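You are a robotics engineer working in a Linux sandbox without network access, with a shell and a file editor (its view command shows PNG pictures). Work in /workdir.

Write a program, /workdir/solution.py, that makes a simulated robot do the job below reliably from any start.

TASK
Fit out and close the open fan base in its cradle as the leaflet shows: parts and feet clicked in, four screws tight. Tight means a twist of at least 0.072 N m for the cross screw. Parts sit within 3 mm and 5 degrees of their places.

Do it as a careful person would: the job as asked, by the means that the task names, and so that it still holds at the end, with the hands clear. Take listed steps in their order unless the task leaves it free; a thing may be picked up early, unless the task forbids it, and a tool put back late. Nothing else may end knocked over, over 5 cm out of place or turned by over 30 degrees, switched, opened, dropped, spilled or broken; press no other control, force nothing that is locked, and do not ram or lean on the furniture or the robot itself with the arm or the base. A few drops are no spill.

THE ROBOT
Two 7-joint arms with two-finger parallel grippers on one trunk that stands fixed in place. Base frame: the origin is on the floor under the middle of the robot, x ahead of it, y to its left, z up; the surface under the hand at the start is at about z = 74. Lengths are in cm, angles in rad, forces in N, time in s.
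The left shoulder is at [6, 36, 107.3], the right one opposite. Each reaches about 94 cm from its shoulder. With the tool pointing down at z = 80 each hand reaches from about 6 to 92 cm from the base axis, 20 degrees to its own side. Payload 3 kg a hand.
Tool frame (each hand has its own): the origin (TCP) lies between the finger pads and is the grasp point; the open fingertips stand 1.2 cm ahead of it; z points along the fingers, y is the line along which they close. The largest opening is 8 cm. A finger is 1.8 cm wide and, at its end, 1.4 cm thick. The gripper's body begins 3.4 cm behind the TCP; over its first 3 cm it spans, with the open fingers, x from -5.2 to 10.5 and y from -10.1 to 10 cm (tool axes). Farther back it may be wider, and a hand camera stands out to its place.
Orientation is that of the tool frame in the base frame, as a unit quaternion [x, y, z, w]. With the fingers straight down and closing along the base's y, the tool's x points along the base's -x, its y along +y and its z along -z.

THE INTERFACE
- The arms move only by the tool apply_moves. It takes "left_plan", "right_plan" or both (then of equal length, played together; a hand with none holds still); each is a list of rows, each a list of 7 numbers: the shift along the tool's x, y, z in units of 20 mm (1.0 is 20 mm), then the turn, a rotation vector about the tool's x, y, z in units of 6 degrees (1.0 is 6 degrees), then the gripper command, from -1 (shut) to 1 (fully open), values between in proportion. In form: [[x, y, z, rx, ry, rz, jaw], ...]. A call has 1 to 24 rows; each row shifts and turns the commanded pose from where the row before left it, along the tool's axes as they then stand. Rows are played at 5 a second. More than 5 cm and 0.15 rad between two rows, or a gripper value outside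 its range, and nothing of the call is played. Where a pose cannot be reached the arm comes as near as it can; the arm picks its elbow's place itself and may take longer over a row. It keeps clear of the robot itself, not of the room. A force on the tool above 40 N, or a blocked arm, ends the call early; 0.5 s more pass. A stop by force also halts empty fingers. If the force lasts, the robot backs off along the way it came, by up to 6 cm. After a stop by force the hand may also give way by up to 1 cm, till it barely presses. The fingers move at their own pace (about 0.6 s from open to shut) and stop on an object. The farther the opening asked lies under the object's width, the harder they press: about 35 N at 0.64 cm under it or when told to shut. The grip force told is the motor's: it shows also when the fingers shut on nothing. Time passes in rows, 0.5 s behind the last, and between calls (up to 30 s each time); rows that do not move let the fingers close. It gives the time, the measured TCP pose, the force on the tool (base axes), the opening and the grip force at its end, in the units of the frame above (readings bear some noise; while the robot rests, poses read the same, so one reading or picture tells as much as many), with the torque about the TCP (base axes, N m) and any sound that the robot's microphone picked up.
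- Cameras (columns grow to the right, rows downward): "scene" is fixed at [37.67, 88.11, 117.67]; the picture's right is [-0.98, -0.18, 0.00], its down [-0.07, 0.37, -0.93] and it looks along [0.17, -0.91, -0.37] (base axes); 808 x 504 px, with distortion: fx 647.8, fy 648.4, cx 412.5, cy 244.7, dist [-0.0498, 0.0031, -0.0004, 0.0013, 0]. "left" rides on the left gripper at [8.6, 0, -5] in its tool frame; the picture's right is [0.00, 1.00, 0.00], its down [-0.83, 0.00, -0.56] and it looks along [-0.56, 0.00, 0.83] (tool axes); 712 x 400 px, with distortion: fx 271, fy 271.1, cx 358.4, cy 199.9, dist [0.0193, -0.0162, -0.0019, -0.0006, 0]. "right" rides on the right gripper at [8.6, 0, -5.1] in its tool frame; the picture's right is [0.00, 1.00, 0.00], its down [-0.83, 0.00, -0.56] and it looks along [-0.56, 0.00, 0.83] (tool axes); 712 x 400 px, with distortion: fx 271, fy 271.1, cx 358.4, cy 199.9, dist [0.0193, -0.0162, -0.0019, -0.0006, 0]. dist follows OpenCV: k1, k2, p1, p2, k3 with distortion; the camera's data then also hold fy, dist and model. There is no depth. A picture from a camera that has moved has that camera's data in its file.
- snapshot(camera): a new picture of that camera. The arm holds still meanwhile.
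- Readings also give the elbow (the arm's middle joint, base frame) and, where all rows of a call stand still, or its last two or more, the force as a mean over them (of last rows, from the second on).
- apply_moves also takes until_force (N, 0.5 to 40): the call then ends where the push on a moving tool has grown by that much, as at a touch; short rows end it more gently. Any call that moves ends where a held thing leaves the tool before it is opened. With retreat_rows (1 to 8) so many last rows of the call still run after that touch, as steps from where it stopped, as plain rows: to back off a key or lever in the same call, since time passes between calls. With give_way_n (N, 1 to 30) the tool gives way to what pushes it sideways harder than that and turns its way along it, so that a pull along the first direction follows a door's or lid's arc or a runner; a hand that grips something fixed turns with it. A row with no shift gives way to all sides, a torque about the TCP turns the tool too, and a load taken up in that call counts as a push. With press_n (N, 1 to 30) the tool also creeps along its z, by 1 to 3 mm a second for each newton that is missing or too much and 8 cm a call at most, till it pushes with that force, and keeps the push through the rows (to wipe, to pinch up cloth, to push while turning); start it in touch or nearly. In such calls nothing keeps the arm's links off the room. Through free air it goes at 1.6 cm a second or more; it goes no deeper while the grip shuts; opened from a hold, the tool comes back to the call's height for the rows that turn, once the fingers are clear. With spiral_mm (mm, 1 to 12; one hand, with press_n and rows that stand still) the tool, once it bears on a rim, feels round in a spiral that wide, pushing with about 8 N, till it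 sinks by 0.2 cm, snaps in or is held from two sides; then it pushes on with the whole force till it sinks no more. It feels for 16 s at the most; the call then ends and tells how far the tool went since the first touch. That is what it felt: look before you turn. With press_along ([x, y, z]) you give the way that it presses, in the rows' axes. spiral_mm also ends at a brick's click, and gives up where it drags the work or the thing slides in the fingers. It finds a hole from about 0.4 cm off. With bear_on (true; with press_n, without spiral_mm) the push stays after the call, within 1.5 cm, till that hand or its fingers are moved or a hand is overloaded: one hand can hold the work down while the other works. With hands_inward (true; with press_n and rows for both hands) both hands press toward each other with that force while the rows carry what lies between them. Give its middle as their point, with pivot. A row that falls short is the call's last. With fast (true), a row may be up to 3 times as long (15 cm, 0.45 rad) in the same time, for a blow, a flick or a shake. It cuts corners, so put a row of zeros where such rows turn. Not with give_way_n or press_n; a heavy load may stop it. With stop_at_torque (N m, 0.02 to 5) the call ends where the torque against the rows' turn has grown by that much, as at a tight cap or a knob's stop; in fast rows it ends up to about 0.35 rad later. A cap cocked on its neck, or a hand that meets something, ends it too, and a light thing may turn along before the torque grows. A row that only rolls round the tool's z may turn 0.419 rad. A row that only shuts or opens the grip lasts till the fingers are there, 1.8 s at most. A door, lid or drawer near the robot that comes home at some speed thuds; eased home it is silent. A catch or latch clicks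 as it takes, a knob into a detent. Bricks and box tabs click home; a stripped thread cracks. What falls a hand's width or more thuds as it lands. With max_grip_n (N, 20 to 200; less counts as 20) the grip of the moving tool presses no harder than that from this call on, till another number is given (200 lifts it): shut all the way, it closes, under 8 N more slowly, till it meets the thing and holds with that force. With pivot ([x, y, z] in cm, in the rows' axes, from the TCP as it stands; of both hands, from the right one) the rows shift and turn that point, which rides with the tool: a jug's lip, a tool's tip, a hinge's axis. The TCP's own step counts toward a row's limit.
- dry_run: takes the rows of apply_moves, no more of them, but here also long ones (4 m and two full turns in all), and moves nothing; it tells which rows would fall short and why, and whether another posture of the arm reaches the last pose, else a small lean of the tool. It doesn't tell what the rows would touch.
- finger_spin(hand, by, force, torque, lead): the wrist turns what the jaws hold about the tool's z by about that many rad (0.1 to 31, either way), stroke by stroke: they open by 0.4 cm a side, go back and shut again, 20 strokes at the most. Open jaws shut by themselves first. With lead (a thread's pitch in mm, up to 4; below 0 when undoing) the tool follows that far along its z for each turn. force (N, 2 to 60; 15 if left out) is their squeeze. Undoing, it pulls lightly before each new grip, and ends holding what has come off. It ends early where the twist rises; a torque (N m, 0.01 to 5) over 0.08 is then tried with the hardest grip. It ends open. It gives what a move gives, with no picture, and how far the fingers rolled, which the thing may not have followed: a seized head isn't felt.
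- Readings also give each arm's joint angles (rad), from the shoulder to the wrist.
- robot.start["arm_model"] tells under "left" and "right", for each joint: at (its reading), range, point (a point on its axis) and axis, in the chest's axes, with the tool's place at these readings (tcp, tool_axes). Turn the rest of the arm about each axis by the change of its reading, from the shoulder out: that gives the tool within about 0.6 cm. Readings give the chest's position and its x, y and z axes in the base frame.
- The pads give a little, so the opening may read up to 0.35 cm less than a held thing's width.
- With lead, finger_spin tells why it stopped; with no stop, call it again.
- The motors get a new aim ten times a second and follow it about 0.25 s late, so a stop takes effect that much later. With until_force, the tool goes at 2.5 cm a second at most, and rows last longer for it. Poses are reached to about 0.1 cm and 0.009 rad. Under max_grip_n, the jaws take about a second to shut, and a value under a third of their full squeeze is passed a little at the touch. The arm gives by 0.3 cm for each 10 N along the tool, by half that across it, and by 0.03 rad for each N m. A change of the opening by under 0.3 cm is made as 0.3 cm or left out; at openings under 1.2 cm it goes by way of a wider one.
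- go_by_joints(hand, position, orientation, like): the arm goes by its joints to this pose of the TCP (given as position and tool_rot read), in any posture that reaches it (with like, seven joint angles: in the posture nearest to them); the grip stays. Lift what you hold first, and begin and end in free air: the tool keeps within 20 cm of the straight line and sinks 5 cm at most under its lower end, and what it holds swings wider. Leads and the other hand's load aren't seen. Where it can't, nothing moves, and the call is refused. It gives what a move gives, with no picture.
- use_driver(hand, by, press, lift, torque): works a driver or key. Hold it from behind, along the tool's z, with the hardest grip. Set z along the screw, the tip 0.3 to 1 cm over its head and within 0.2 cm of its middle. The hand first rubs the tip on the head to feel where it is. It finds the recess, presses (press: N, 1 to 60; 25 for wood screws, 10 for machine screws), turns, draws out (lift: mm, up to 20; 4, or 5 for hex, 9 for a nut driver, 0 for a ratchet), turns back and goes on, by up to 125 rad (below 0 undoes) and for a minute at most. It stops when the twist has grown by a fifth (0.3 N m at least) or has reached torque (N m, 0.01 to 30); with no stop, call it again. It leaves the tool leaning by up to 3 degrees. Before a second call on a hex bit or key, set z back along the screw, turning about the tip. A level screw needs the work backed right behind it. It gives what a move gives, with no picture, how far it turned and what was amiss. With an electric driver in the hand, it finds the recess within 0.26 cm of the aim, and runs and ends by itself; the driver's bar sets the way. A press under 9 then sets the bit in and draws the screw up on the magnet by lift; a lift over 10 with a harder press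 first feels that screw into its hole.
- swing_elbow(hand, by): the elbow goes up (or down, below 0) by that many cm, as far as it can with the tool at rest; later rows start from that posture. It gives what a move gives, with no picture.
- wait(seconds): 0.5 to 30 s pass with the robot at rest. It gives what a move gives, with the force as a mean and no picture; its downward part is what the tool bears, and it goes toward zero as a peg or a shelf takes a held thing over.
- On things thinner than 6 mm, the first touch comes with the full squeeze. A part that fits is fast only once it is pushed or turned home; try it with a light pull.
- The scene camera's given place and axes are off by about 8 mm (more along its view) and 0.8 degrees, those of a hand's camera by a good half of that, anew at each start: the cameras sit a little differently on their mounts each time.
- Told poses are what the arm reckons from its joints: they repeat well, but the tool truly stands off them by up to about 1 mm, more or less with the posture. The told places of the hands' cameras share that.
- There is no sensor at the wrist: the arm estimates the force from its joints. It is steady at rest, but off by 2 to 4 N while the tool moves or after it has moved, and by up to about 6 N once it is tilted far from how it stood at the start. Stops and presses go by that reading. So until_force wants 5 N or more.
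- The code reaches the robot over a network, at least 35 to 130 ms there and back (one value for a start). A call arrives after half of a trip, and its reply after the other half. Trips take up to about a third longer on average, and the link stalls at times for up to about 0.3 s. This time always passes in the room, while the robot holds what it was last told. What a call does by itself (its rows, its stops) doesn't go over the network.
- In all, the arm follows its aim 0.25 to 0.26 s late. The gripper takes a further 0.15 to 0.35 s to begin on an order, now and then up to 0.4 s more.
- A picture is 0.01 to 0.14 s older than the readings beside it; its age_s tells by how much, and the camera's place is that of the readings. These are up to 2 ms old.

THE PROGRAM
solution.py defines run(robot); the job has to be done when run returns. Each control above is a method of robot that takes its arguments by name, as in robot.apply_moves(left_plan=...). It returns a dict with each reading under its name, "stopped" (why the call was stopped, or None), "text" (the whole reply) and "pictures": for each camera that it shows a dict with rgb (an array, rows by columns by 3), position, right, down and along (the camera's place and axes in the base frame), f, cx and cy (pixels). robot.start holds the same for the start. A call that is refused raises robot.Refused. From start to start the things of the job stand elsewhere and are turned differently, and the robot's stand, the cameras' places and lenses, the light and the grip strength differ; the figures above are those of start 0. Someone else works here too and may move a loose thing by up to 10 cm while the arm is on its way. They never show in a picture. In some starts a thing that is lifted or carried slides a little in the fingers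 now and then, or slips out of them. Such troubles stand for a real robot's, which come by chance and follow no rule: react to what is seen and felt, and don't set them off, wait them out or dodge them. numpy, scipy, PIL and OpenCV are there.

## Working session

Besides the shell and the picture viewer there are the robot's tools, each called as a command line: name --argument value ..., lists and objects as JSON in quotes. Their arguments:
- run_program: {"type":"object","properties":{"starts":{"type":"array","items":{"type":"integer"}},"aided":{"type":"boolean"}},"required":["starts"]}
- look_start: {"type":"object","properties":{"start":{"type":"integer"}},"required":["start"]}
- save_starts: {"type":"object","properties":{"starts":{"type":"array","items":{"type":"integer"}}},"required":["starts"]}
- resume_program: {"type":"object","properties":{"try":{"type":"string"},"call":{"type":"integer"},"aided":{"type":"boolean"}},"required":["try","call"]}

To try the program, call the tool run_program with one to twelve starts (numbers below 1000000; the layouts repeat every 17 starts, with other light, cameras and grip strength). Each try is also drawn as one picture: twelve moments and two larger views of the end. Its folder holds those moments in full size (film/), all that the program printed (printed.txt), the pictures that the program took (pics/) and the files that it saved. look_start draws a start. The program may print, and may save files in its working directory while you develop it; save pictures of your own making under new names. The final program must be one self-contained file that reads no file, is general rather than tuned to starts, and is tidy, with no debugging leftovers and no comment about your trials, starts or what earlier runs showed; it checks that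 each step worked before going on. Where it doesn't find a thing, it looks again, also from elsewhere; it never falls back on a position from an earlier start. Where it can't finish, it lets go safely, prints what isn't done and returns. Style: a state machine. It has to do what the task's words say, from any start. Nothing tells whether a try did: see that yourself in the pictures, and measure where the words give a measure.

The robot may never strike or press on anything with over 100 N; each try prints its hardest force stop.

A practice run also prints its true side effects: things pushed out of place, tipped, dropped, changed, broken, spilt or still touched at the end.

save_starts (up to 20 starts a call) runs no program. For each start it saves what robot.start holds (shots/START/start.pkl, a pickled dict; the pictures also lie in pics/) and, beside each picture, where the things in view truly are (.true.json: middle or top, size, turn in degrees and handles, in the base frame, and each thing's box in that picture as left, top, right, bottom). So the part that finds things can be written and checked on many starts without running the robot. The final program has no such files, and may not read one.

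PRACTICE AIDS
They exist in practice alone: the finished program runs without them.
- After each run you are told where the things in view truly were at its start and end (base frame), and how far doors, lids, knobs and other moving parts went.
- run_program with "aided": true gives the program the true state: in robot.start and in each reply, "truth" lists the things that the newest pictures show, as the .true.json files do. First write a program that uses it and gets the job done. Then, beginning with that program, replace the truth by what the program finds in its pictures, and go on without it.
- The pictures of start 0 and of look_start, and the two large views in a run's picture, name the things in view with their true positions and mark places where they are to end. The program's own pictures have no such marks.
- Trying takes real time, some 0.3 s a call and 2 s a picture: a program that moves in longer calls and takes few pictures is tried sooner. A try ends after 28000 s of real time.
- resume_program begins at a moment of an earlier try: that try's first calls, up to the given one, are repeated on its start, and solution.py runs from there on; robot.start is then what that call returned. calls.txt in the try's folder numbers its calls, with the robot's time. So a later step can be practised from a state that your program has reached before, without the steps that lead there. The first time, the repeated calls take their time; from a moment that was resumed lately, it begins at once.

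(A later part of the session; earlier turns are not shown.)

run_program --starts '[86,87,88,89,90,91]'

```text
start 86: the program ran to its end; ended at 344 s after 208 calls; force stops 0; side effects: none; picture: runs/046_start86/film.png
truly, at the start (base frame, cm): hanger plate middle [76.7, -7.1, 74.6], turned -91.0 degrees; run capacitor middle [67.0, 9.9, 74.9], turned -90.0 degrees; speed switch middle [49.8, 14.7, 75.0], turned -2.0 degrees; terminal block middle [44.1, 6.5, 74.9], turned -25.0 degrees; cross screw middle [49.3, -1.3, 74.8], turned 40.0 degrees; cross screw middle [73.3, -26.0, 74.8], turned 65.0 degrees; cross screw middle [81.1, -5.2, 74.9], turned 117.0 degrees; cross screw middle [77.9, -0.8, 74.9], turned -123.0 degrees; rubber foot middle [71.2, -14.5, 75.0], turned -143.0 degrees; rubber foot middle [49.1, -18.1, 74.9], turned 90.0 degrees; rubber foot middle [43.9, -27.0, 75.0], turned -114.0 degrees; solder tube middle [61.0, 32.4, 87.2], turned -90.0 degrees; fuse tube middle [61.0, 39.2, 86.2], turned -90.0 degrees; red screwdriver middle [62.1, -39.3, 75.5], turned 13.0 degrees; open fan base middle [59.0, -9.0, 77.5], turned -90.0 degrees; round capacitor middle [61.0, 46.0, 86.9], turned -90.0 degrees
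truly, at the end (base frame, cm): hanger plate middle [76.7, -7.1, 74.6], turned -91.0 degrees; run capacitor middle [60.1, -0.3, 76.5], turned -7.0 degrees; speed switch middle [49.8, 14.7, 75.0], turned -2.0 degrees; terminal block middle [44.1, 6.5, 74.9], turned -25.0 degrees; cross screw middle [61.6, -28.3, 76.0], turned 41.0 degrees; cross screw middle [73.3, -26.0, 74.8], turned 65.0 degrees; cross screw middle [81.1, -5.2, 74.9], turned 117.0 degrees; cross screw middle [77.9, -0.8, 74.9], turned -123.0 degrees; rubber foot middle [71.2, -14.5, 75.0], turned -143.0 degrees; rubber foot middle [49.1, -18.1, 74.9], turned 90.0 degrees; rubber foot middle [43.9, -27.0, 75.0], turned -114.0 degrees; round capacitor middle [61.0, 46.0, 86.9], turned -90.0 degrees; fuse tube middle [61.0, 39.2, 86.2], turned -90.0 degrees; solder tube middle [61.0, 32.4, 87.2], turned -90.0 degrees; felt ring middle [52.5, -51.5, 74.7], turned -90.0 degrees; studded end shield middle [55.0, -62.0, 78.1], turned -84.0 degrees
fit_part: the capacitor is not where it was
fit_part: the capacitor slipped from the fingers
fit_part: no hand can take the capacitor
fit_part: no hand can take the capacitor
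fit_part: no hand can take the capacitor
fit_part: no hand can take the capacitor
fit_part: no hand can take the capacitor
fit_part: no hand can take the capacitor
Not done: the capacitor is not in; the switch is not in; the terminal block is not in; the plate is not in; a screw is out, not tight; a screw is out, not tight; a screw is out, not tight; a screw is out, not tight; a foot is not in; a foot is not in; a foot is not in
END 0 ['out', 'out', 'out', 'out'] t 343

start 87: the program ran to its end; ended at 1334 s after 806 calls; force stops 0; side effects: none; picture: runs/046_start87/film.png
truly, at the start (base frame, cm): hanger plate middle [81.3, -12.5, 74.6], turned -92.0 degrees; run capacitor middle [64.3, 16.6, 74.9], turned -148.0 degrees; speed switch middle [73.8, 12.9, 75.0], turned 49.0 degrees; terminal block middle [60.6, 10.4, 74.9], turned 172.0 degrees; cross screw middle [76.4, -32.9, 74.8], turned -115.0 degrees; cross screw middle [72.3, 2.4, 76.0], turned -77.0 degrees; cross screw middle [50.5, -33.6, 74.8], turned -147.0 degrees; cross screw middle [83.0, -17.4, 74.9], turned 166.0 degrees; rubber foot middle [51.1, -28.9, 75.0], turned -49.0 degrees; rubber foot middle [51.6, -4.5, 75.0], turned -175.0 degrees; rubber foot middle [83.7, -28.3, 75.0], turned -76.0 degrees; felt ring middle [57.5, -51.5, 74.7], turned -90.0 degrees; sleeve bush middle [63.5, -51.5, 74.7], turned -90.0 degrees; red screwdriver middle [73.7, -41.5, 75.5], turned 5.0 degrees; studded end shield middle [60.0, -62.0, 78.1], turned -84.0 degrees; shaft spacer middle [69.5, -51.5, 74.6], turned -90.0 degrees
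truly, at the end (base frame, cm): hanger plate middle [64.0, -8.9, 80.3], turned -91.0 degrees; run capacitor middle [64.0, -3.6, 77.9], turned -91.0 degrees; speed switch middle [64.0, -9.3, 78.1], turned 90.0 degrees; terminal block middle [63.9, -14.9, 78.0], turned 89.0 degrees; cross screw middle [61.9, -18.2, 79.4], turned -89.0 degrees; cross screw middle [66.6, 1.2, 79.4], turned -117.0 degrees; cross screw middle [65.9, -18.3, 79.4], turned 101.0 degrees; cross screw middle [61.6, 1.3, 79.4], turned 124.0 degrees; rubber foot middle [67.5, -14.4, 80.3], turned -32.0 degrees; rubber foot middle [64.1, -0.6, 80.3], turned -176.0 degrees; rubber foot middle [60.3, -14.4, 80.3], turned -78.0 degrees; felt ring middle [57.5, -51.5, 74.7], turned -90.0 degrees; solder tube middle [66.0, 32.4, 87.2], turned -90.0 degrees; studded end shield middle [60.0, -62.0, 78.1], turned -84.0 degrees; sleeve bush middle [63.5, -51.5, 74.7], turned -90.0 degrees
fit_part: the terminal block is not where it was
Screw 1 is tight at 0.23 N m.
Screw 2 is tight at 0.23 N m.
Screw 3 is tight at 0.24 N m.
Screw 4 is tight at 0.20 N m.
Done: parts, plate and feet are in and the screws are tight.
END 11 ['tight', 'tight', 'tight', 'tight'] t 1333

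start 88: the program ran to its end; ended at 1606 s after 1021 calls; force stops 0; side effects: none; picture: runs/046_start88/film.png
truly, at the start (base frame, cm): hanger plate middle [77.2, 1.0, 74.6], turned -88.0 degrees; run capacitor middle [49.4, 23.2, 74.9], turned -66.0 degrees; speed switch middle [43.5, 14.4, 75.0], turned -166.0 degrees; terminal block middle [60.3, 19.2, 74.9], turned 118.0 degrees; cross screw middle [73.2, 3.4, 74.9], turned -87.0 degrees; cross screw middle [72.6, -11.8, 74.8], turned -178.0 degrees; cross screw middle [45.4, -2.3, 74.8], turned 74.0 degrees; cross screw middle [75.3, 11.4, 74.9], turned -91.0 degrees; rubber foot middle [59.6, -14.8, 74.9], turned 0.0 degrees; rubber foot middle [69.1, -14.4, 74.9], turned 93.0 degrees; rubber foot middle [48.5, -13.6, 75.0], turned -135.0 degrees; solder tube middle [61.0, 42.4, 87.2], turned -90.0 degrees; fuse tube middle [61.0, 49.2, 86.2], turned -90.0 degrees; open fan base middle [59.0, 1.0, 77.5], turned -90.0 degrees; red screwdriver middle [66.6, -28.9, 75.5], turned 31.0 degrees; felt ring middle [52.5, -41.5, 74.7], turned -90.0 degrees
truly, at the end (base frame, cm): hanger plate middle [59.1, 1.1, 80.3], turned -91.0 degrees; cross screw middle [56.9, -8.3, 79.4], turned -114.0 degrees; cross screw middle [60.9, -8.3, 79.4], turned 153.0 degrees; cross screw middle [61.7, 11.2, 79.4], turned -6.0 degrees; cross screw middle [56.7, 11.2, 79.4], turned -124.0 degrees; rubber foot middle [55.4, -4.4, 80.3], turned 18.0 degrees; rubber foot middle [59.2, 9.4, 80.3], turned -12.0 degrees; rubber foot middle [62.6, -4.5, 80.3], turned -133.0 degrees; checked towel middle [41.1, 69.5, 83.6], its own corners [[27.1, 51.6, 83.6], [55.0, 51.8, 83.6], [54.4, 87.2, 83.6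], [27.4, 87.3, 83.6]], 99% lying open; fuse tube middle [61.0, 49.2, 86.2], turned -90.0 degrees; solder tube middle [61.0, 42.4, 87.2], turned -90.0 degrees; round capacitor middle [61.0, 56.0, 86.9], turned -90.0 degrees; oil bottle middle [61.0, 62.8, 89.0], turned -90.0 degrees; studded end shield middle [55.0, -52.0, 78.1], turned -84.0 degrees; copper wire reel middle [61.0, 69.1, 86.0], turned -90.0 degrees; felt ring middle [52.5, -41.5, 74.7], turned -90.0 degrees
set_screw: the screw has moved
set_screw: the screw is not where it was
Screw 1 is tight at 0.23 N m.
Screw 2 is tight at 0.20 N m.
Screw 3 is tight at 0.26 N m.
Screw 4 is tight at 0.20 N m.
Done: parts, plate and feet are in and the screws are tight.
END 11 ['tight', 'tight', 'tight', 'tight'] t 1605

start 89: the program ran to its end; ended at 1473 s after 877 calls; force stops 0; side effects: none; picture: runs/046_start89/film.png
truly, at the start (base frame, cm): hanger plate middle [77.2, 1.0, 74.6], turned -88.0 degrees; run capacitor middle [41.6, -8.4, 74.9], turned 157.0 degrees; speed switch middle [42.1, 19.4, 75.0], turned 78.0 degrees; terminal block middle [54.7, 26.2, 74.9], turned -119.0 degrees; cross screw middle [43.7, -1.6, 74.8], turned -76.0 degrees; cross screw middle [78.1, -15.8, 74.8], turned -125.0 degrees; cross screw middle [60.5, -14.0, 74.3], turned 10.0 degrees; cross screw middle [78.2, 3.5, 74.9], turned -76.0 degrees; rubber foot middle [54.3, -15.2, 75.2], turned 134.0 degrees; rubber foot middle [46.6, -8.1, 74.9], turned -164.0 degrees; rubber foot middle [69.9, -16.2, 75.0], turned -104.0 degrees; solder tube middle [61.0, 42.4, 87.2], turned -90.0 degrees; fuse tube middle [61.0, 49.2, 86.2], turned -90.0 degrees; open fan base middle [59.0, 1.0, 77.5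], turned -90.0 degrees; round capacitor middle [61.0, 56.0, 86.9], turned -90.0 degrees; felt ring middle [52.5, -41.5, 74.7], turned -90.0 degrees
truly, at the end (base frame, cm): hanger plate middle [59.1, 1.2, 80.3], turned -92.0 degrees; cross screw middle [60.9, -8.3, 79.4], turned -146.0 degrees; cross screw middle [61.8, 11.2, 79.4], turned -169.0 degrees; cross screw middle [56.9, -8.2, 79.4], turned 167.0 degrees; cross screw middle [56.8, 11.3, 79.4], turned -124.0 degrees; rubber foot middle [59.3, 9.5, 80.3], turned 149.0 degrees; rubber foot middle [55.3, -4.2, 80.3], turned -72.0 degrees; rubber foot middle [62.5, -4.4, 80.3], turned -83.0 degrees; checked towel middle [41.1, 69.5, 83.6], its own corners [[27.1, 51.6, 83.6], [55.0, 51.8, 83.6], [54.4, 87.2, 83.6], [27.4, 87.3, 83.6]], 99% lying open; fuse tube middle [61.0, 49.2, 86.2], turned -90.0 degrees; solder tube middle [61.0, 42.4, 87.2], turned -90.0 degrees; round capacitor middle [61.0, 56.0, 86.9], turned -90.0 degrees; oil bottle middle [61.0, 62.8, 89.0], turned -90.0 degrees; studded end shield middle [55.0, -52.0, 78.1], turned -84.0 degrees; felt ring middle [52.5, -41.5, 74.7], turned -90.0 degrees; copper wire reel middle [61.0, 69.1, 86.0], turned -90.0 degrees
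Screw 1 is tight at 0.26 N m.
Screw 2 is tight at 0.21 N m.
Screw 3 is tight at 0.28 N m.
Screw 4 is tight at 0.29 N m.
Done: parts, plate and feet are in and the screws are tight.
END 11 ['tight', 'tight', 'tight', 'tight'] t 1472

start 90: the program ran to its end; ended at 1387 s after 827 calls; force stops 0; side effects: none; picture: runs/046_start90/film.png
truly, at the start (base frame, cm): hanger plate middle [76.8, -8.3, 74.6], turned -92.0 degrees; run capacitor middle [62.1, 16.6, 74.9], turned 33.0 degrees; speed switch middle [78.0, 16.7, 75.0], turned -148.0 degrees; terminal block middle [58.8, 9.2, 74.9], turned 33.0 degrees; cross screw middle [44.7, -25.1, 74.8], turned -79.0 degrees; cross screw middle [79.7, -8.5, 74.9], turned -109.0 degrees; cross screw middle [48.2, -14.7, 74.8], turned -127.0 degrees; cross screw middle [70.4, -24.0, 74.8], turned -48.0 degrees; rubber foot middle [44.5, -6.6, 75.0], turned 71.0 degrees; rubber foot middle [47.7, -28.9, 75.0], turned -126.0 degrees; rubber foot middle [76.8, -16.6, 75.1], turned 58.0 degrees; solder tube middle [61.0, 32.4, 87.2], turned -90.0 degrees; fuse tube middle [61.0, 39.2, 86.2], turned -90.0 degrees; red screwdriver middle [66.7, -42.4, 75.5], turned -23.0 degrees; felt ring middle [52.5, -51.5, 74.7], turned -90.0 degrees; sleeve bush middle [58.5, -51.5, 74.7], turned -90.0 degrees
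truly, at the end (base frame, cm): hanger plate middle [59.0, -8.9, 80.3], turned -92.0 degrees; run capacitor middle [59.2, -3.6, 77.9], turned -91.0 degrees; speed switch middle [59.0, -9.3, 78.1], turned 89.0 degrees; terminal block middle [58.9, -14.9, 78.0], turned 88.0 degrees; cross screw middle [60.8, -18.3, 79.4], turned 149.0 degrees; cross screw middle [56.8, 1.3, 79.4], turned -162.0 degrees; cross screw middle [56.8, -18.2, 79.4], turned -119.0 degrees; cross screw middle [61.8, 1.2, 79.4], turned -98.0 degrees; rubber foot middle [55.2, -14.3, 80.3], turned 41.0 degrees; rubber foot middle [62.4, -14.5, 80.3], turned -110.0 degrees; rubber foot middle [59.2, -0.6, 80.3], turned 54.0 degrees; oil bottle middle [61.0, 52.8, 89.0], turned -90.0 degrees; round capacitor middle [61.0, 46.0, 86.9], turned -90.0 degrees; copper wire reel middle [61.0, 59.1, 86.0], turned -90.0 degrees; fuse tube middle [61.0, 39.2, 86.2], turned -90.0 degrees; solder tube middle [61.0, 32.4, 87.2], turned -90.0 degrees
fit_part: the terminal block slipped from the fingers
Screw 1 is tight at 0.24 N m.
Screw 2 is tight at 0.23 N m.
Screw 3 is tight at 0.21 N m.
Screw 4 is tight at 0.27 N m.
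Done: parts, plate and feet are in and the screws are tight.
END 11 ['tight', 'tight', 'tight', 'tight'] t 1385

start 91: the program ran to its end; ended at 1208 s after 716 calls; force stops 0; side effects: none; picture: runs/046_start91/film.png
truly, at the start (base frame, cm): hanger plate middle [77.2, -6.4, 74.6], turned -89.0 degrees; run capacitor middle [50.7, 8.7, 74.9], turned -28.0 degrees; speed switch middle [61.7, 9.9, 75.0], turned 40.0 degrees; terminal block middle [73.0, 13.5, 74.9], turned 4.0 degrees; cross screw middle [50.8, -24.5, 74.8], turned 108.0 degrees; cross screw middle [47.1, -18.1, 74.8], turned -104.0 degrees; cross screw middle [69.8, -15.8, 74.8], turned -147.0 degrees; cross screw middle [45.5, -13.8, 74.8], turned -144.0 degrees; rubber foot middle [47.6, -3.6, 75.0], turned 5.0 degrees; rubber foot middle [44.7, -0.2, 75.0], turned -109.0 degrees; rubber foot middle [77.0, -15.4, 75.1], turned 60.0 degrees; solder tube middle [61.0, 32.4, 87.2], turned -90.0 degrees; fuse tube middle [61.0, 39.2, 86.2], turned -90.0 degrees; round capacitor middle [61.0, 46.0, 86.9], turned -90.0 degrees; open fan base middle [59.0, -9.0, 77.5], turned -90.0 degrees; red screwdriver middle [74.5, -36.6, 75.5], turned 6.0 degrees
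truly, at the end (base frame, cm): hanger plate middle [58.9, -8.8, 80.3], turned -91.0 degrees; cross screw middle [56.7, -18.2, 79.4], turned 38.0 degrees; cross screw middle [60.7, -18.3, 79.4], turned 156.0 degrees; cross screw middle [61.6, 1.2, 79.4], turned 167.0 degrees; cross screw middle [56.6, 1.3, 79.4], turned -179.0 degrees; rubber foot middle [62.4, -14.4, 80.3], turned 24.0 degrees; rubber foot middle [55.2, -14.3, 80.3], turned -98.0 degrees; rubber foot middle [59.0, -0.5, 80.3], turned 13.0 degrees; checked towel middle [41.1, 59.5, 83.6], its own corners [[27.0, 41.7, 83.6], [55.0, 41.8, 83.6], [54.3, 77.2, 83.6], [27.4, 77.4, 83.6]], 99% lying open; oil bottle middle [61.0, 52.8, 89.0], turned -90.0 degrees; round capacitor middle [61.0, 46.0, 86.9], turned -90.0 degrees; copper wire reel middle [61.0, 59.1, 86.0], turned -90.0 degrees; fuse tube middle [61.0, 39.2, 86.2], turned -90.0 degrees; solder tube middle [61.0, 32.4, 87.2], turned -90.0 degrees; felt ring middle [52.5, -51.5, 74.7], turned -90.0 degrees; tape roll middle [61.0, 65.9, 84.4], turned -90.0 degrees
Screw 1 is tight at 0.21 N m.
Screw 2 is tight at 0.23 N m.
Screw 3 is tight at 0.22 N m.
Screw 4 is tight at 0.21 N m.
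Done: parts, plate and feet are in and the screws are tight.
END 11 ['tight', 'tight', 'tight', 'tight'] t 1207
```

```bash
cd /workdir; ls; ls runs | tail -20; wc -l dev/src/*; cat dev/mk.sh
```

```text
dev
pics
runs
shots
solution.py
start0
041_start75
041_start76
041_start77
041_start78
041_start79
041_start80
043_start81
043_start82
043_start83
043_start84
043_start85
043_start86
044_start0
045_start0
046_start86
046_start87
046_start88
046_start89
046_start90
046_start91
   102 dev/src/00_head.py
    56 dev/src/10_shapes.py
    99 dev/src/12_models.py
   182 dev/src/20_see.py
    86 dev/src/22_spots.py
    55 dev/src/24_fit.py
   259 dev/src/26_find.py
   346 dev/src/30_arm.py
    62 dev/src/40_plan.py
   166 dev/src/42_grasp.py
   298 dev/src/50_hands.py
   407 dev/src/60_job.py
  2118 total
#!/bin/bash
# mk.sh [final | RUNDIR CALL]
cd /workdir/dev
if [ "$1" = final ]; then cat src/*.py > ../solution.py; exit; fi
cat src/*.py rec.py > ../solution.py
if [ -n "$2" ]; then echo "RESUME=($2,'$(base64 -w0 ../runs/$1/state$2.pkl)','$(python -c "
import pickle,base64
s=pickle.load(open('/workdir/shots/0/start.pkl','rb'))
print(base64.b64encode(pickle.dumps({'arm_model':s['arm_model'],'chest position':s['chest position'],'pictures':{h:{'position':[0,0,0]} for h in('left','right')}})).decode())")')" >> ../solution.py; fi
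python -c "exec(open('/workdir/solution.py').read())"
```

```bash
cd /workdir; cat dev/src/42_grasp.py
```

```text
# How a thing is taken: its widths in the fingers along its x and y, the line on it that the pads
# should cover, the lowest that the fingers should reach on it, the hand's yaws against it, and the
# tilts at which it comes to rest when it is let go at up to some tilt.
Grip = collections.namedtuple('Grip', 'widths line floor spins rests')
ANY_SPIN, SQUARE = np.arange(0, 360, 15), np.arange(0, 360, 90)
LEVEL, CUBE = {1: 0, 180: 180}, {28: 0, 150: 90, 180: 180}
GRIPS = {CAPACITOR: Grip((1.92, 3.72), lattice([0], [0], span(-0.2, 0.6, 0.1)), 0.14, SQUARE, CUBE),
         SWITCH: Grip((2.94, 3.33), lattice([0], [0], span(-0.2, 1.0, 0.1)), 0.08, SQUARE, CUBE),
         TERMINAL: Grip((3.52, 1.93), lattice([0], [0], span(-0.2, 0.9, 0.1)), 0.15, SQUARE, CUBE),
         PLATE: Grip((2.8, 3.17), lattice([0], [0.45], span(0.2, 1.2, 0.1)), 0.2, [0, 180], LEVEL),
         FOOT: Grip((1.65, 1.65), lattice([0], [0], span(-0.4, 0.7, 0.1)), -0.3, ANY_SPIN,
                    {1: 0, 44: 32, 114: 95, 150: 130, 180: 180}),
         SCREW: Grip((0.78, 0.78), lattice([0], [0], span(0.3, 0.75, 0.05)), 0.15, ANY_SPIN, {7: 0, 150: 80, 180: 180}),
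         DRIVER: Grip((3.2, 3.2), lattice([0], [0], [6.3]), -10, ANY_SPIN, LEVEL)}
PAD_POINTS = lattice(span(-0.8, 0.8, 0.1), [0], span(0.3, 1.3, 0.05))

# A grasp. Hold is the thing's pose in the hand; spin and lean are the hand's yaw and pitch against the thing.
Pick = collections.namedtuple('Pick', 'cost arm pos angles width opening hold spin lean')
# A grasp and where it leads: the spot, the thing's turn there, and the hand's pose.
Move = collections.namedtuple('Move', 'cost pick spot turn pos angles')


def cramp(free):
    """The cost of having only so much free height."""
    return np.where(free < 0.08, np.inf, 5 * np.maximum(0, 0.3 - free))


def pose_cost(arm, ground, pos, angles, opening):
    """How awkward hand poses are; infinite where the arm falls short or the hand has no room."""
    cost = np.full(len(pos), np.inf)
    fine = arm.reaches(pos, angles) & arm.reaches(pos + 3 * UP, angles)
    pos, angles = pos[fine], angles[fine]
    if fine.any():
        tight, near, wide = (ground.room(pos, angles, opening, margin) for margin in range(3))
        reach, turn, bend, _ = arm.posture(pos, angles)
        cost[fine] = (cramp(tight) + 1.5 * (near < 0.08) + 0.6 * (wide < 0.08)
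                      + ramp(reach, 2, 0) + ramp(turn, 25, 8) + ramp(bend, 25, 10) + 2 * ramp(bend, 105, 150)
                      + np.abs(angles[:, 1]) / 25 + np.abs(angles[:, 2]) / 6)
    return cost


def plan_picks(arm, ground, thing, upright):
    """The best grasp for each way of setting the hand against the thing, the cheapest first."""
    grip = GRIPS[thing.shape]
    middle = grip.line.mean(0)
    picks = []
    for lean in range(-180, 180, 3):
        R = thing.pose.R @ hand_rot(lattice(grip.spins, [lean], [0]))
        usable = np.flatnonzero((R[:, 2, 2] < -0.55) & (R[:, 2, 0] > -0.45) & (np.abs(R[:, 2, 1]) < 0.45))
        if not len(usable):
            continue
        axis = hand_rot([0, lean, 0])[2]
        line = PAD_POINTS[:, None] + (grip.line - middle)[:, 2:] * axis
        cover = ramp(np.minimum(0.875 - np.abs(line[..., 0]), 0.925 - np.abs(line[..., 2] - 0.275)), 0, 0.5).mean(1)
        lowest = middle[2] + (finger_points(0)[finger_points(0)[:, 2] > 0] @ axis).min() - PAD_POINTS @ axis
        merit = (5 * (1 - cover) + 12 * upright * np.maximum(0, grip.floor - lowest)
                 + 0.3 * np.abs(PAD_POINTS).sum(1) + np.where(cover < 0.25, np.inf, 0))
        pads, merit = PAD_POINTS[merit < np.inf], merit[merit < np.inf]
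        for i in usable:
            pos = thing.pose(middle) - pads @ R[i].T
            angles = arm.unwound(pos[0], hand_angles(R[i], 0))
            if not arm.reaches(pos[len(pos) // 2], angles):
                continue
            width = grip.widths[int(grip.spins[i] % 180 == 0)]
            outer = 2 * np.abs(thing.shape.corners @ thing.pose.R.T @ R[i, :, 1]).max() * thing.shape.small
            for spare, extra in ((1.2, 0), (0.6, 1.2)):
                opening = max(width, outer - 0.3) + spare
                fingers = finger_points(opening)
                fingers = fingers[np.abs(fingers[:, 0]) > 0.8]
                grazes = ground.clearance(fingers[fingers[:, 2] > 1] * [1.2, 1, 1], pos, R[i], 0) < 0.08
                k = np.argmin(merit + grazes + cramp(ground.clearance(fingers, pos, R[i], 0)))
                cost = merit[k] + grazes[k] + pose_cost(arm, ground, pos[[k]], angles[None], opening)[0]
                if cost < np.inf:
                    cost += extra + abs(angles[0] - arm.angles[0]) / 300 + arm.parked
                    hold = Pose(pos[k], R[i]).inv() @ thing.pose
                    picks.append(Pick(cost, arm, pos[k], angles, width, opening, hold, grip.spins[i], lean))
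    return sorted(picks, key=lambda pick: pick.cost)


def plan_scoops(arm, ground, thing):
    """Rough grasps from above for a thing that lies awkwardly; they only serve to move it."""
    corners = thing.pose(thing.shape.corners)
    options = lattice(span(0, 350, 10), [0, -8, 8, -15, 15, -30], [0, -12, 12], [0, -0.7, 0.7], [0, -0.2, 0.2])
    R = hand_rot(options[:, :3])
    local = corners @ R
    widths = np.ptp(local[..., 1], axis=1)
    middles = (local.min(1) + local.max(1)) / 2 + np.c_[options[:, 3:], np.full(len(R), -0.4)]
    picks = []
    for opening in np.arange(1.5, 6.1, 0.5):
        fits = np.flatnonzero((opening > widths + 0.5) & (opening < widths + 1.5))
        if not len(fits):
            continue
        pos = np.einsum('nij,nj->ni', R[fits], middles[fits])
        angles = arm.unwound(pos, options[fits, :3])
        raised = np.maximum(0, 0.12 - ground.room(pos, angles, opening))
        pos[:, 2] += raised
        _, across, ahead = ((corners - pos[:, None]) @ R[fits]).T
        unreached = widths[fits] - np.ptp(across * (ahead < 1.1), axis=0)
        cost = (4 + pose_cost(arm, ground, pos, angles, opening) + 6 * raised + 3 * widths[fits] - 2 * opening
                + 12 * unreached + 2 * np.abs(options[fits, 3:]).sum(1) + arm.parked)
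        cost[raised > 0.38 + 0.4 * np.ptp(corners[:, 2])] = np.inf
        k = cost.argmin()
        if cost[k] < np.inf:
            hold = Pose(pos[k], R[fits[k]]).inv() @ thing.pose
            picks.append(Pick(cost[k], arm, pos[k], angles[k], widths[fits[k]], opening, hold, 0, None))
    return picks


def plan_move(picks, ground, shape, spots, yaws=ANY_SPIN, most_lean=None):
    """The cheapest way to bring a thing's lower tip to one of the spots, or None.

    With most_lean it has to arrive upright; without, it is turned as far toward upright as may be.
    """
    best, tried = None, set()
    bounds, rests = np.array(list(GRIPS[shape].rests.items())).T
    for pick in sorted(picks, key=lambda pick: pick.cost):
        way = pick.arm, pick.lean, GRIPS[shape].spins is ANY_SPIN or pick.spin
        if way in tried or (most_lean and abs(pick.lean) > most_lean) or (best and pick.cost > best.cost):
            continue
        tried.add(way)
        if pick.lean is None:
            pitches = pick.angles[1:2]
        else:
            pitches = [pick.lean] if most_lean else np.r_[span(-50, 24, 6), np.clip(pick.lean, -50, 24)]
        options = lattice(range(len(spots)), np.add(yaws, pick.spin), pitches, [0])
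        index, R = options[:, 0].astype(int), hand_rot(options[:, 1:])
        pos = spots[index] - R @ pick.hold(shape.tip)
        pos[:, 2] = spots[index, 2] - (R[:, 2] @ pick.hold(shape.corners).T).min(1)
        angles = pick.arm.unwound(pos, options[:, 1:])
        tops = R @ pick.hold.R[:, 2]
        tilt = np.degrees(np.arccos(np.clip(tops[:, 2], -1, 1)))
        rest = rests[np.searchsorted(bounds, tilt)]
        cost = (pick.cost + pose_cost(pick.arm, ground, pos, angles, pick.width + 0.6) + index / 20
                + np.abs(angles[:, 0] - pick.angles[0]) / 300 + rest / 6 + np.abs(tilt - rest) / 15
                + abs(pick.lean or 0) / 60 + 3 * (rest > 0) * tops[:, 0])
        k = cost.argmin()
        if cost[k] < (best.cost if best else np.inf):
            best = Move(cost[k], pick, spots[index[k]], R[k] @ pick.hold.R, pos[k], angles[k])
    return best


def free_spots(cradle, ground, thing):
    """Places on the bench with room all round, the handiest first."""
    spots = cradle(lattice(np.arange(-21, 22, 3), np.arange(-33, 27, 3), [TABLE]))
    around = np.vstack([ring(radius, 0, 24) for radius in span(0, thing.shape.radius + 4, 1.5)])
    crowding = np.mean(ground.gap(spots[:, None] + around, 2) < -0.05, axis=1)
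    cost = 60 * crowding + apart(spots, thing.pose.p) / 25 + np.abs(spots[:, 1]) / 25 + np.maximum(spots[:, 0] - 43, 0) / 5
    return spots[np.argsort(cost)[:10]]


def plan_swivel(arm, cradle, ground, things, lean, bad_spots):
    """A spot and a yaw at which a wall stops the screwdriver's tip while the hand turns to another pitch."""
    options = []
    for rank, (x, y, toward) in enumerate(WALL_SPOTS):
        spot = cradle([x, y, TABLE])
        crowding = sum(thing.covers(spot, margin) for thing in things for margin in (1.3, 1.8, 2.5))
        crowding += sum(apart(spot, bad) < 1 for bad in bad_spots) / 2
        for aside in (0, -12, 12):
            yaw = cradle.yaw + toward + aside + 180 * (lean < arm.lean)
            angles = arm.unwound(spot, lattice([yaw], span(arm.lean, lean, 15), [0]))
            cost = pose_cost(arm, ground, np.tile(spot + 19 * UP, (len(angles), 1)), angles, arm.width).mean()
            cost += rank / 12 + abs(aside) / 8 + 4 * crowding + abs(angles[0, 0] - arm.angles[0]) / 300
            options.append((cost, spot, angles[0, 0]))
    return min(options, key=lambda option: option[0])[1:]
```

```bash
cd /workdir; cat dev/src/10_shapes.py; cat dev/src/40_plan.py
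```

```text
# ---------------------------------------------------------------------------------- shapes
# The cradle, the base and the plate share one kind of frame: x ahead, y along the base toward
# its flat end, z as in the room.

TABLE = 74.0
BOARD_TOP, HOLDER_TOP, PLATE_TOP, RIM_TOP = 75.2, 75.92, 79.75, 79.9


def slab(x0, x1, y0, y1, z):
    return np.array([[x0, y0, z], [x1, y0, z], [x1, y1, z], [x0, y1, z]], float)


def mirrored(half, z):
    half = np.c_[half, np.full(len(half), z)]
    return np.vstack([half, half[::-1] * [-1, 1, 1]])


def along_edge(polygon, step, outward=0.0):
    """Evenly spaced points along a level convex polygon, moved outward by some distance."""
    closed = np.vstack([polygon, polygon[:1]])
    lengths = np.r_[0, np.cumsum(np.linalg.norm(np.diff(closed, axis=0), axis=1))]
    marks = np.arange(step / 2, lengths[-1], step)
    points = np.column_stack([np.interp(marks, lengths, c) for c in closed.T])
    normals = unit(np.cross(np.diff(closed, axis=0), UP))[np.searchsorted(lengths, marks) - 1]
    return points + outward * normals * np.sign(dot(normals, points - polygon.mean(0)))[:, None]


DOTS = lattice([-7, 7], [-12.5, 12.5], [75.24])
SCREW_RACK = lattice([-5.5, -1.5, 2.5, 6.5], [-19.31], [HOLDER_TOP])
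FOOT_RACK = lattice([-4.5, 0.5, 5.5], [-22.92], [HOLDER_TOP])
BOSSES = np.array([(-2.5, 10.12, 79.57), (2.0, -9.4, 79.57), (2.5, 10.12, 79.57), (-2.0, -9.4, 79.57)])
SCREW_HOLES = BOSSES * [1, 1, 0]                                             # z = 0 is the plate's top
FOOT_HOLES = np.array([(0, 8.32, 0), (3.6, -5.5, 0), (-3.6, -5.5, 0)])
PLATE_HOLES = np.vstack([SCREW_HOLES, FOOT_HOLES])

RIM = mirrored([(3.1, 11.63), (3.7, 11.45), (4.15, 10.95), (5.95, 7.4), (6.35, 6.1), (6.45, 4.8), (6.4, 0.5),
                (6.05, -5.2), (5.7, -7), (5.15, -8.65), (4.3, -9.8), (3.2, -10.85), (1.6, -11.55), (0.5, -11.65)], RIM_TOP)
BOARD = slab(-8.7, 8.7, -14, 14, BOARD_TOP)
HOLDER = slab(-7.5, 8.5, -24.7, -17.4, HOLDER_TOP)
# Spots beside the holder and the board: x, y and the heading toward the wall.
WALL_SPOTS = np.vstack([lattice([-4.5, 5.5], [-15.8], [-90]), lattice([-4.5, 0.5, 5.5], [-26.2], [90]),
                        lattice([10], [-21], [180]), lattice([-9], [-21], [0]),
                        lattice([-4.5, 5.5], [-15.6], [90]), lattice([-5, 5], [15.5], [-90]),
                        lattice([10.2], [-10, 10], [180]), lattice([-10.2], [-10, 10], [0])])
HOLLOW = [along_edge(RIM, 1.0, -0.5) - 2.3 * UP, along_edge(RIM, 1.0, -1.6) - 4.2 * UP,
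          *(boss + ring(0.6, 0) for boss in BOSSES),
          slab(-1.6, 1.6, 3.1, 8.1, 77.6), slab(-2.1, 2.1, -2.7, 1.9, 77.6), slab(-2.4, 2.4, -7.5, -4.3, 77.6)]
PLATE_EDGE = along_edge(RIM, 1.0, -0.42) * [1, 1, 0]
FIXTURES = [BOARD, HOLDER, *(hole + ring(0.5, -0.7) for hole in SCREW_RACK),
            slab(-1.9, 1.9, -13.8, 13.8, 78.5), slab(-8.5, 8.5, 2.3, 5.6, 78.5), slab(-8.5, 8.5, -6.2, -2.9, 78.5), RIM,
            *(at + ring(1.5, 0) for at in lattice([-6.5, -0.5, 5.5, 11.5], [-42.5], [76.2])),
            slab(-12, 16, -75, -46, 83),                                     # the motor kit
            slab(-45, 50, 34.5, 60, 84), slab(-12, 16, 39, 60, 95)]          # the side table with its bottles
LEAFLETS = [(26, -20, 20), (21, -75, -39)]                                   # lower edge, from y, to y


# ---------------------------------------------------------------------------------- planning

# Camera stations round the cradle: x, y, height above the bench, the hand's yaw and pitch.
TOURS = {'left': [(-22, 13, 27, 0, -15), (-12, 1, 22, 0, 0), (1, 2, 27, 55, -8),
                  (0, 13, 22, -90, -10), (16, 9, 23, -180, -25), (4, 0, 20, -180, -30)],
         'right': [(-22, -17, 27, 0, -15), (-12, -6, 22, 0, 0), (3, -14, 27, -65, -12),
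                   (0, -17, 22, 90, -10), (16, -11, 23, 180, -25), (4, -4, 20, 180, -30)]}

# Where a thing stands in close looks: degrees right and down in the picture, and its distance.
CLOSE_LOOKS = np.array([(0, -23, 12), (30, 2, 14), (-30, 2, 14)], float)


def within_reach(arm, pos, angles):
    """The position, drawn toward the shoulder as far as need be."""
    for _ in range(3):
        pos = pos - unit((pos - arm.shoulder) * [1, 1, 0]) * max(0, -arm.posture(pos, angles)[0])
    return pos


def station(arm, frame, x, y, height, yaw, pitch):
    angles = np.array([frame.yaw + yaw, pitch, 0])
    return within_reach(arm, frame([x, y, TABLE + height]) - hand_rot(angles) @ CAMERA.p, angles), angles


def sight_line(angles, right, down):
    """The direction in which the camera sees what stands so many degrees off the picture's middle."""
    return hand_rot(angles) @ CAMERA.R @ unit(np.r_[np.tan(np.radians([right, down])), 1])


def plan_looks(arm, ground, point, zoom, avoid_yaws):
    """Hand poses for close looks at a point from several sides: (cost, arm, positions, angles)."""
    angles = lattice(span(-240, 240, 15), [0, -15, -30], [0])
    rays = np.stack([sight_line(angles, right, down) for right, down, _ in CLOSE_LOOKS], axis=1)
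    pos = point - rays * CLOSE_LOOKS[:, 2:] * zoom - hand_rot(angles)[:, None] @ CAMERA.p
    cost = np.abs(angles[:, 0] - arm.angles[0]) / 120 - angles[:, 1] / 30 + 1.5 * arm.parked
    for i in range(len(CLOSE_LOOKS)):
        for _ in range(3):
            back = np.maximum(0, 1 - ground.room(pos[:, i], angles, 8, 2)) / -rays[:, i, 2]
            pos[:, i] -= rays[:, i] * back[:, None]
            cost += back / 3
        sight = point - rays[:, i, None] * span(2, 10, 0.5)[:, None]
        cost += 3 * (ground.gap(sight - UP, 1).min(1) < 0)
        cost[~arm.reaches(pos[:, i], angles) | (ground.room(pos[:, i], angles, 8, 2) < 0.5)] = np.inf
    for yaw in avoid_yaws:
        cost += 6 * (np.abs(wrap(angles[:, 0] - yaw)) < 80)
    best = cost.argmin()
    return cost[best], arm, pos[best], angles[best]


def detour(cradle, start, goal):
    """Corners of a way that keeps a load beside the cradle for as long as it can."""
    start, goal = cradle.inv()([start, goal])
    corners = lattice([-13, 13], [-18, 18, start[1], goal[1]], [start[2]])
    ways = [[]] + [[a] for a in corners] + [[a, b] for a in corners for b in corners]

    def cost(way):
        legs = np.linspace([start, *way], [*way, goal], 40)
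        over = np.all(np.abs(legs[..., :2]) < (9.5, 15), axis=-1).mean(0)
        return apart(legs[0], legs[-1]) @ (1 + 3 * over) + 2 * len(way)
    return [cradle(corner) for corner in min(ways, key=cost)]
```

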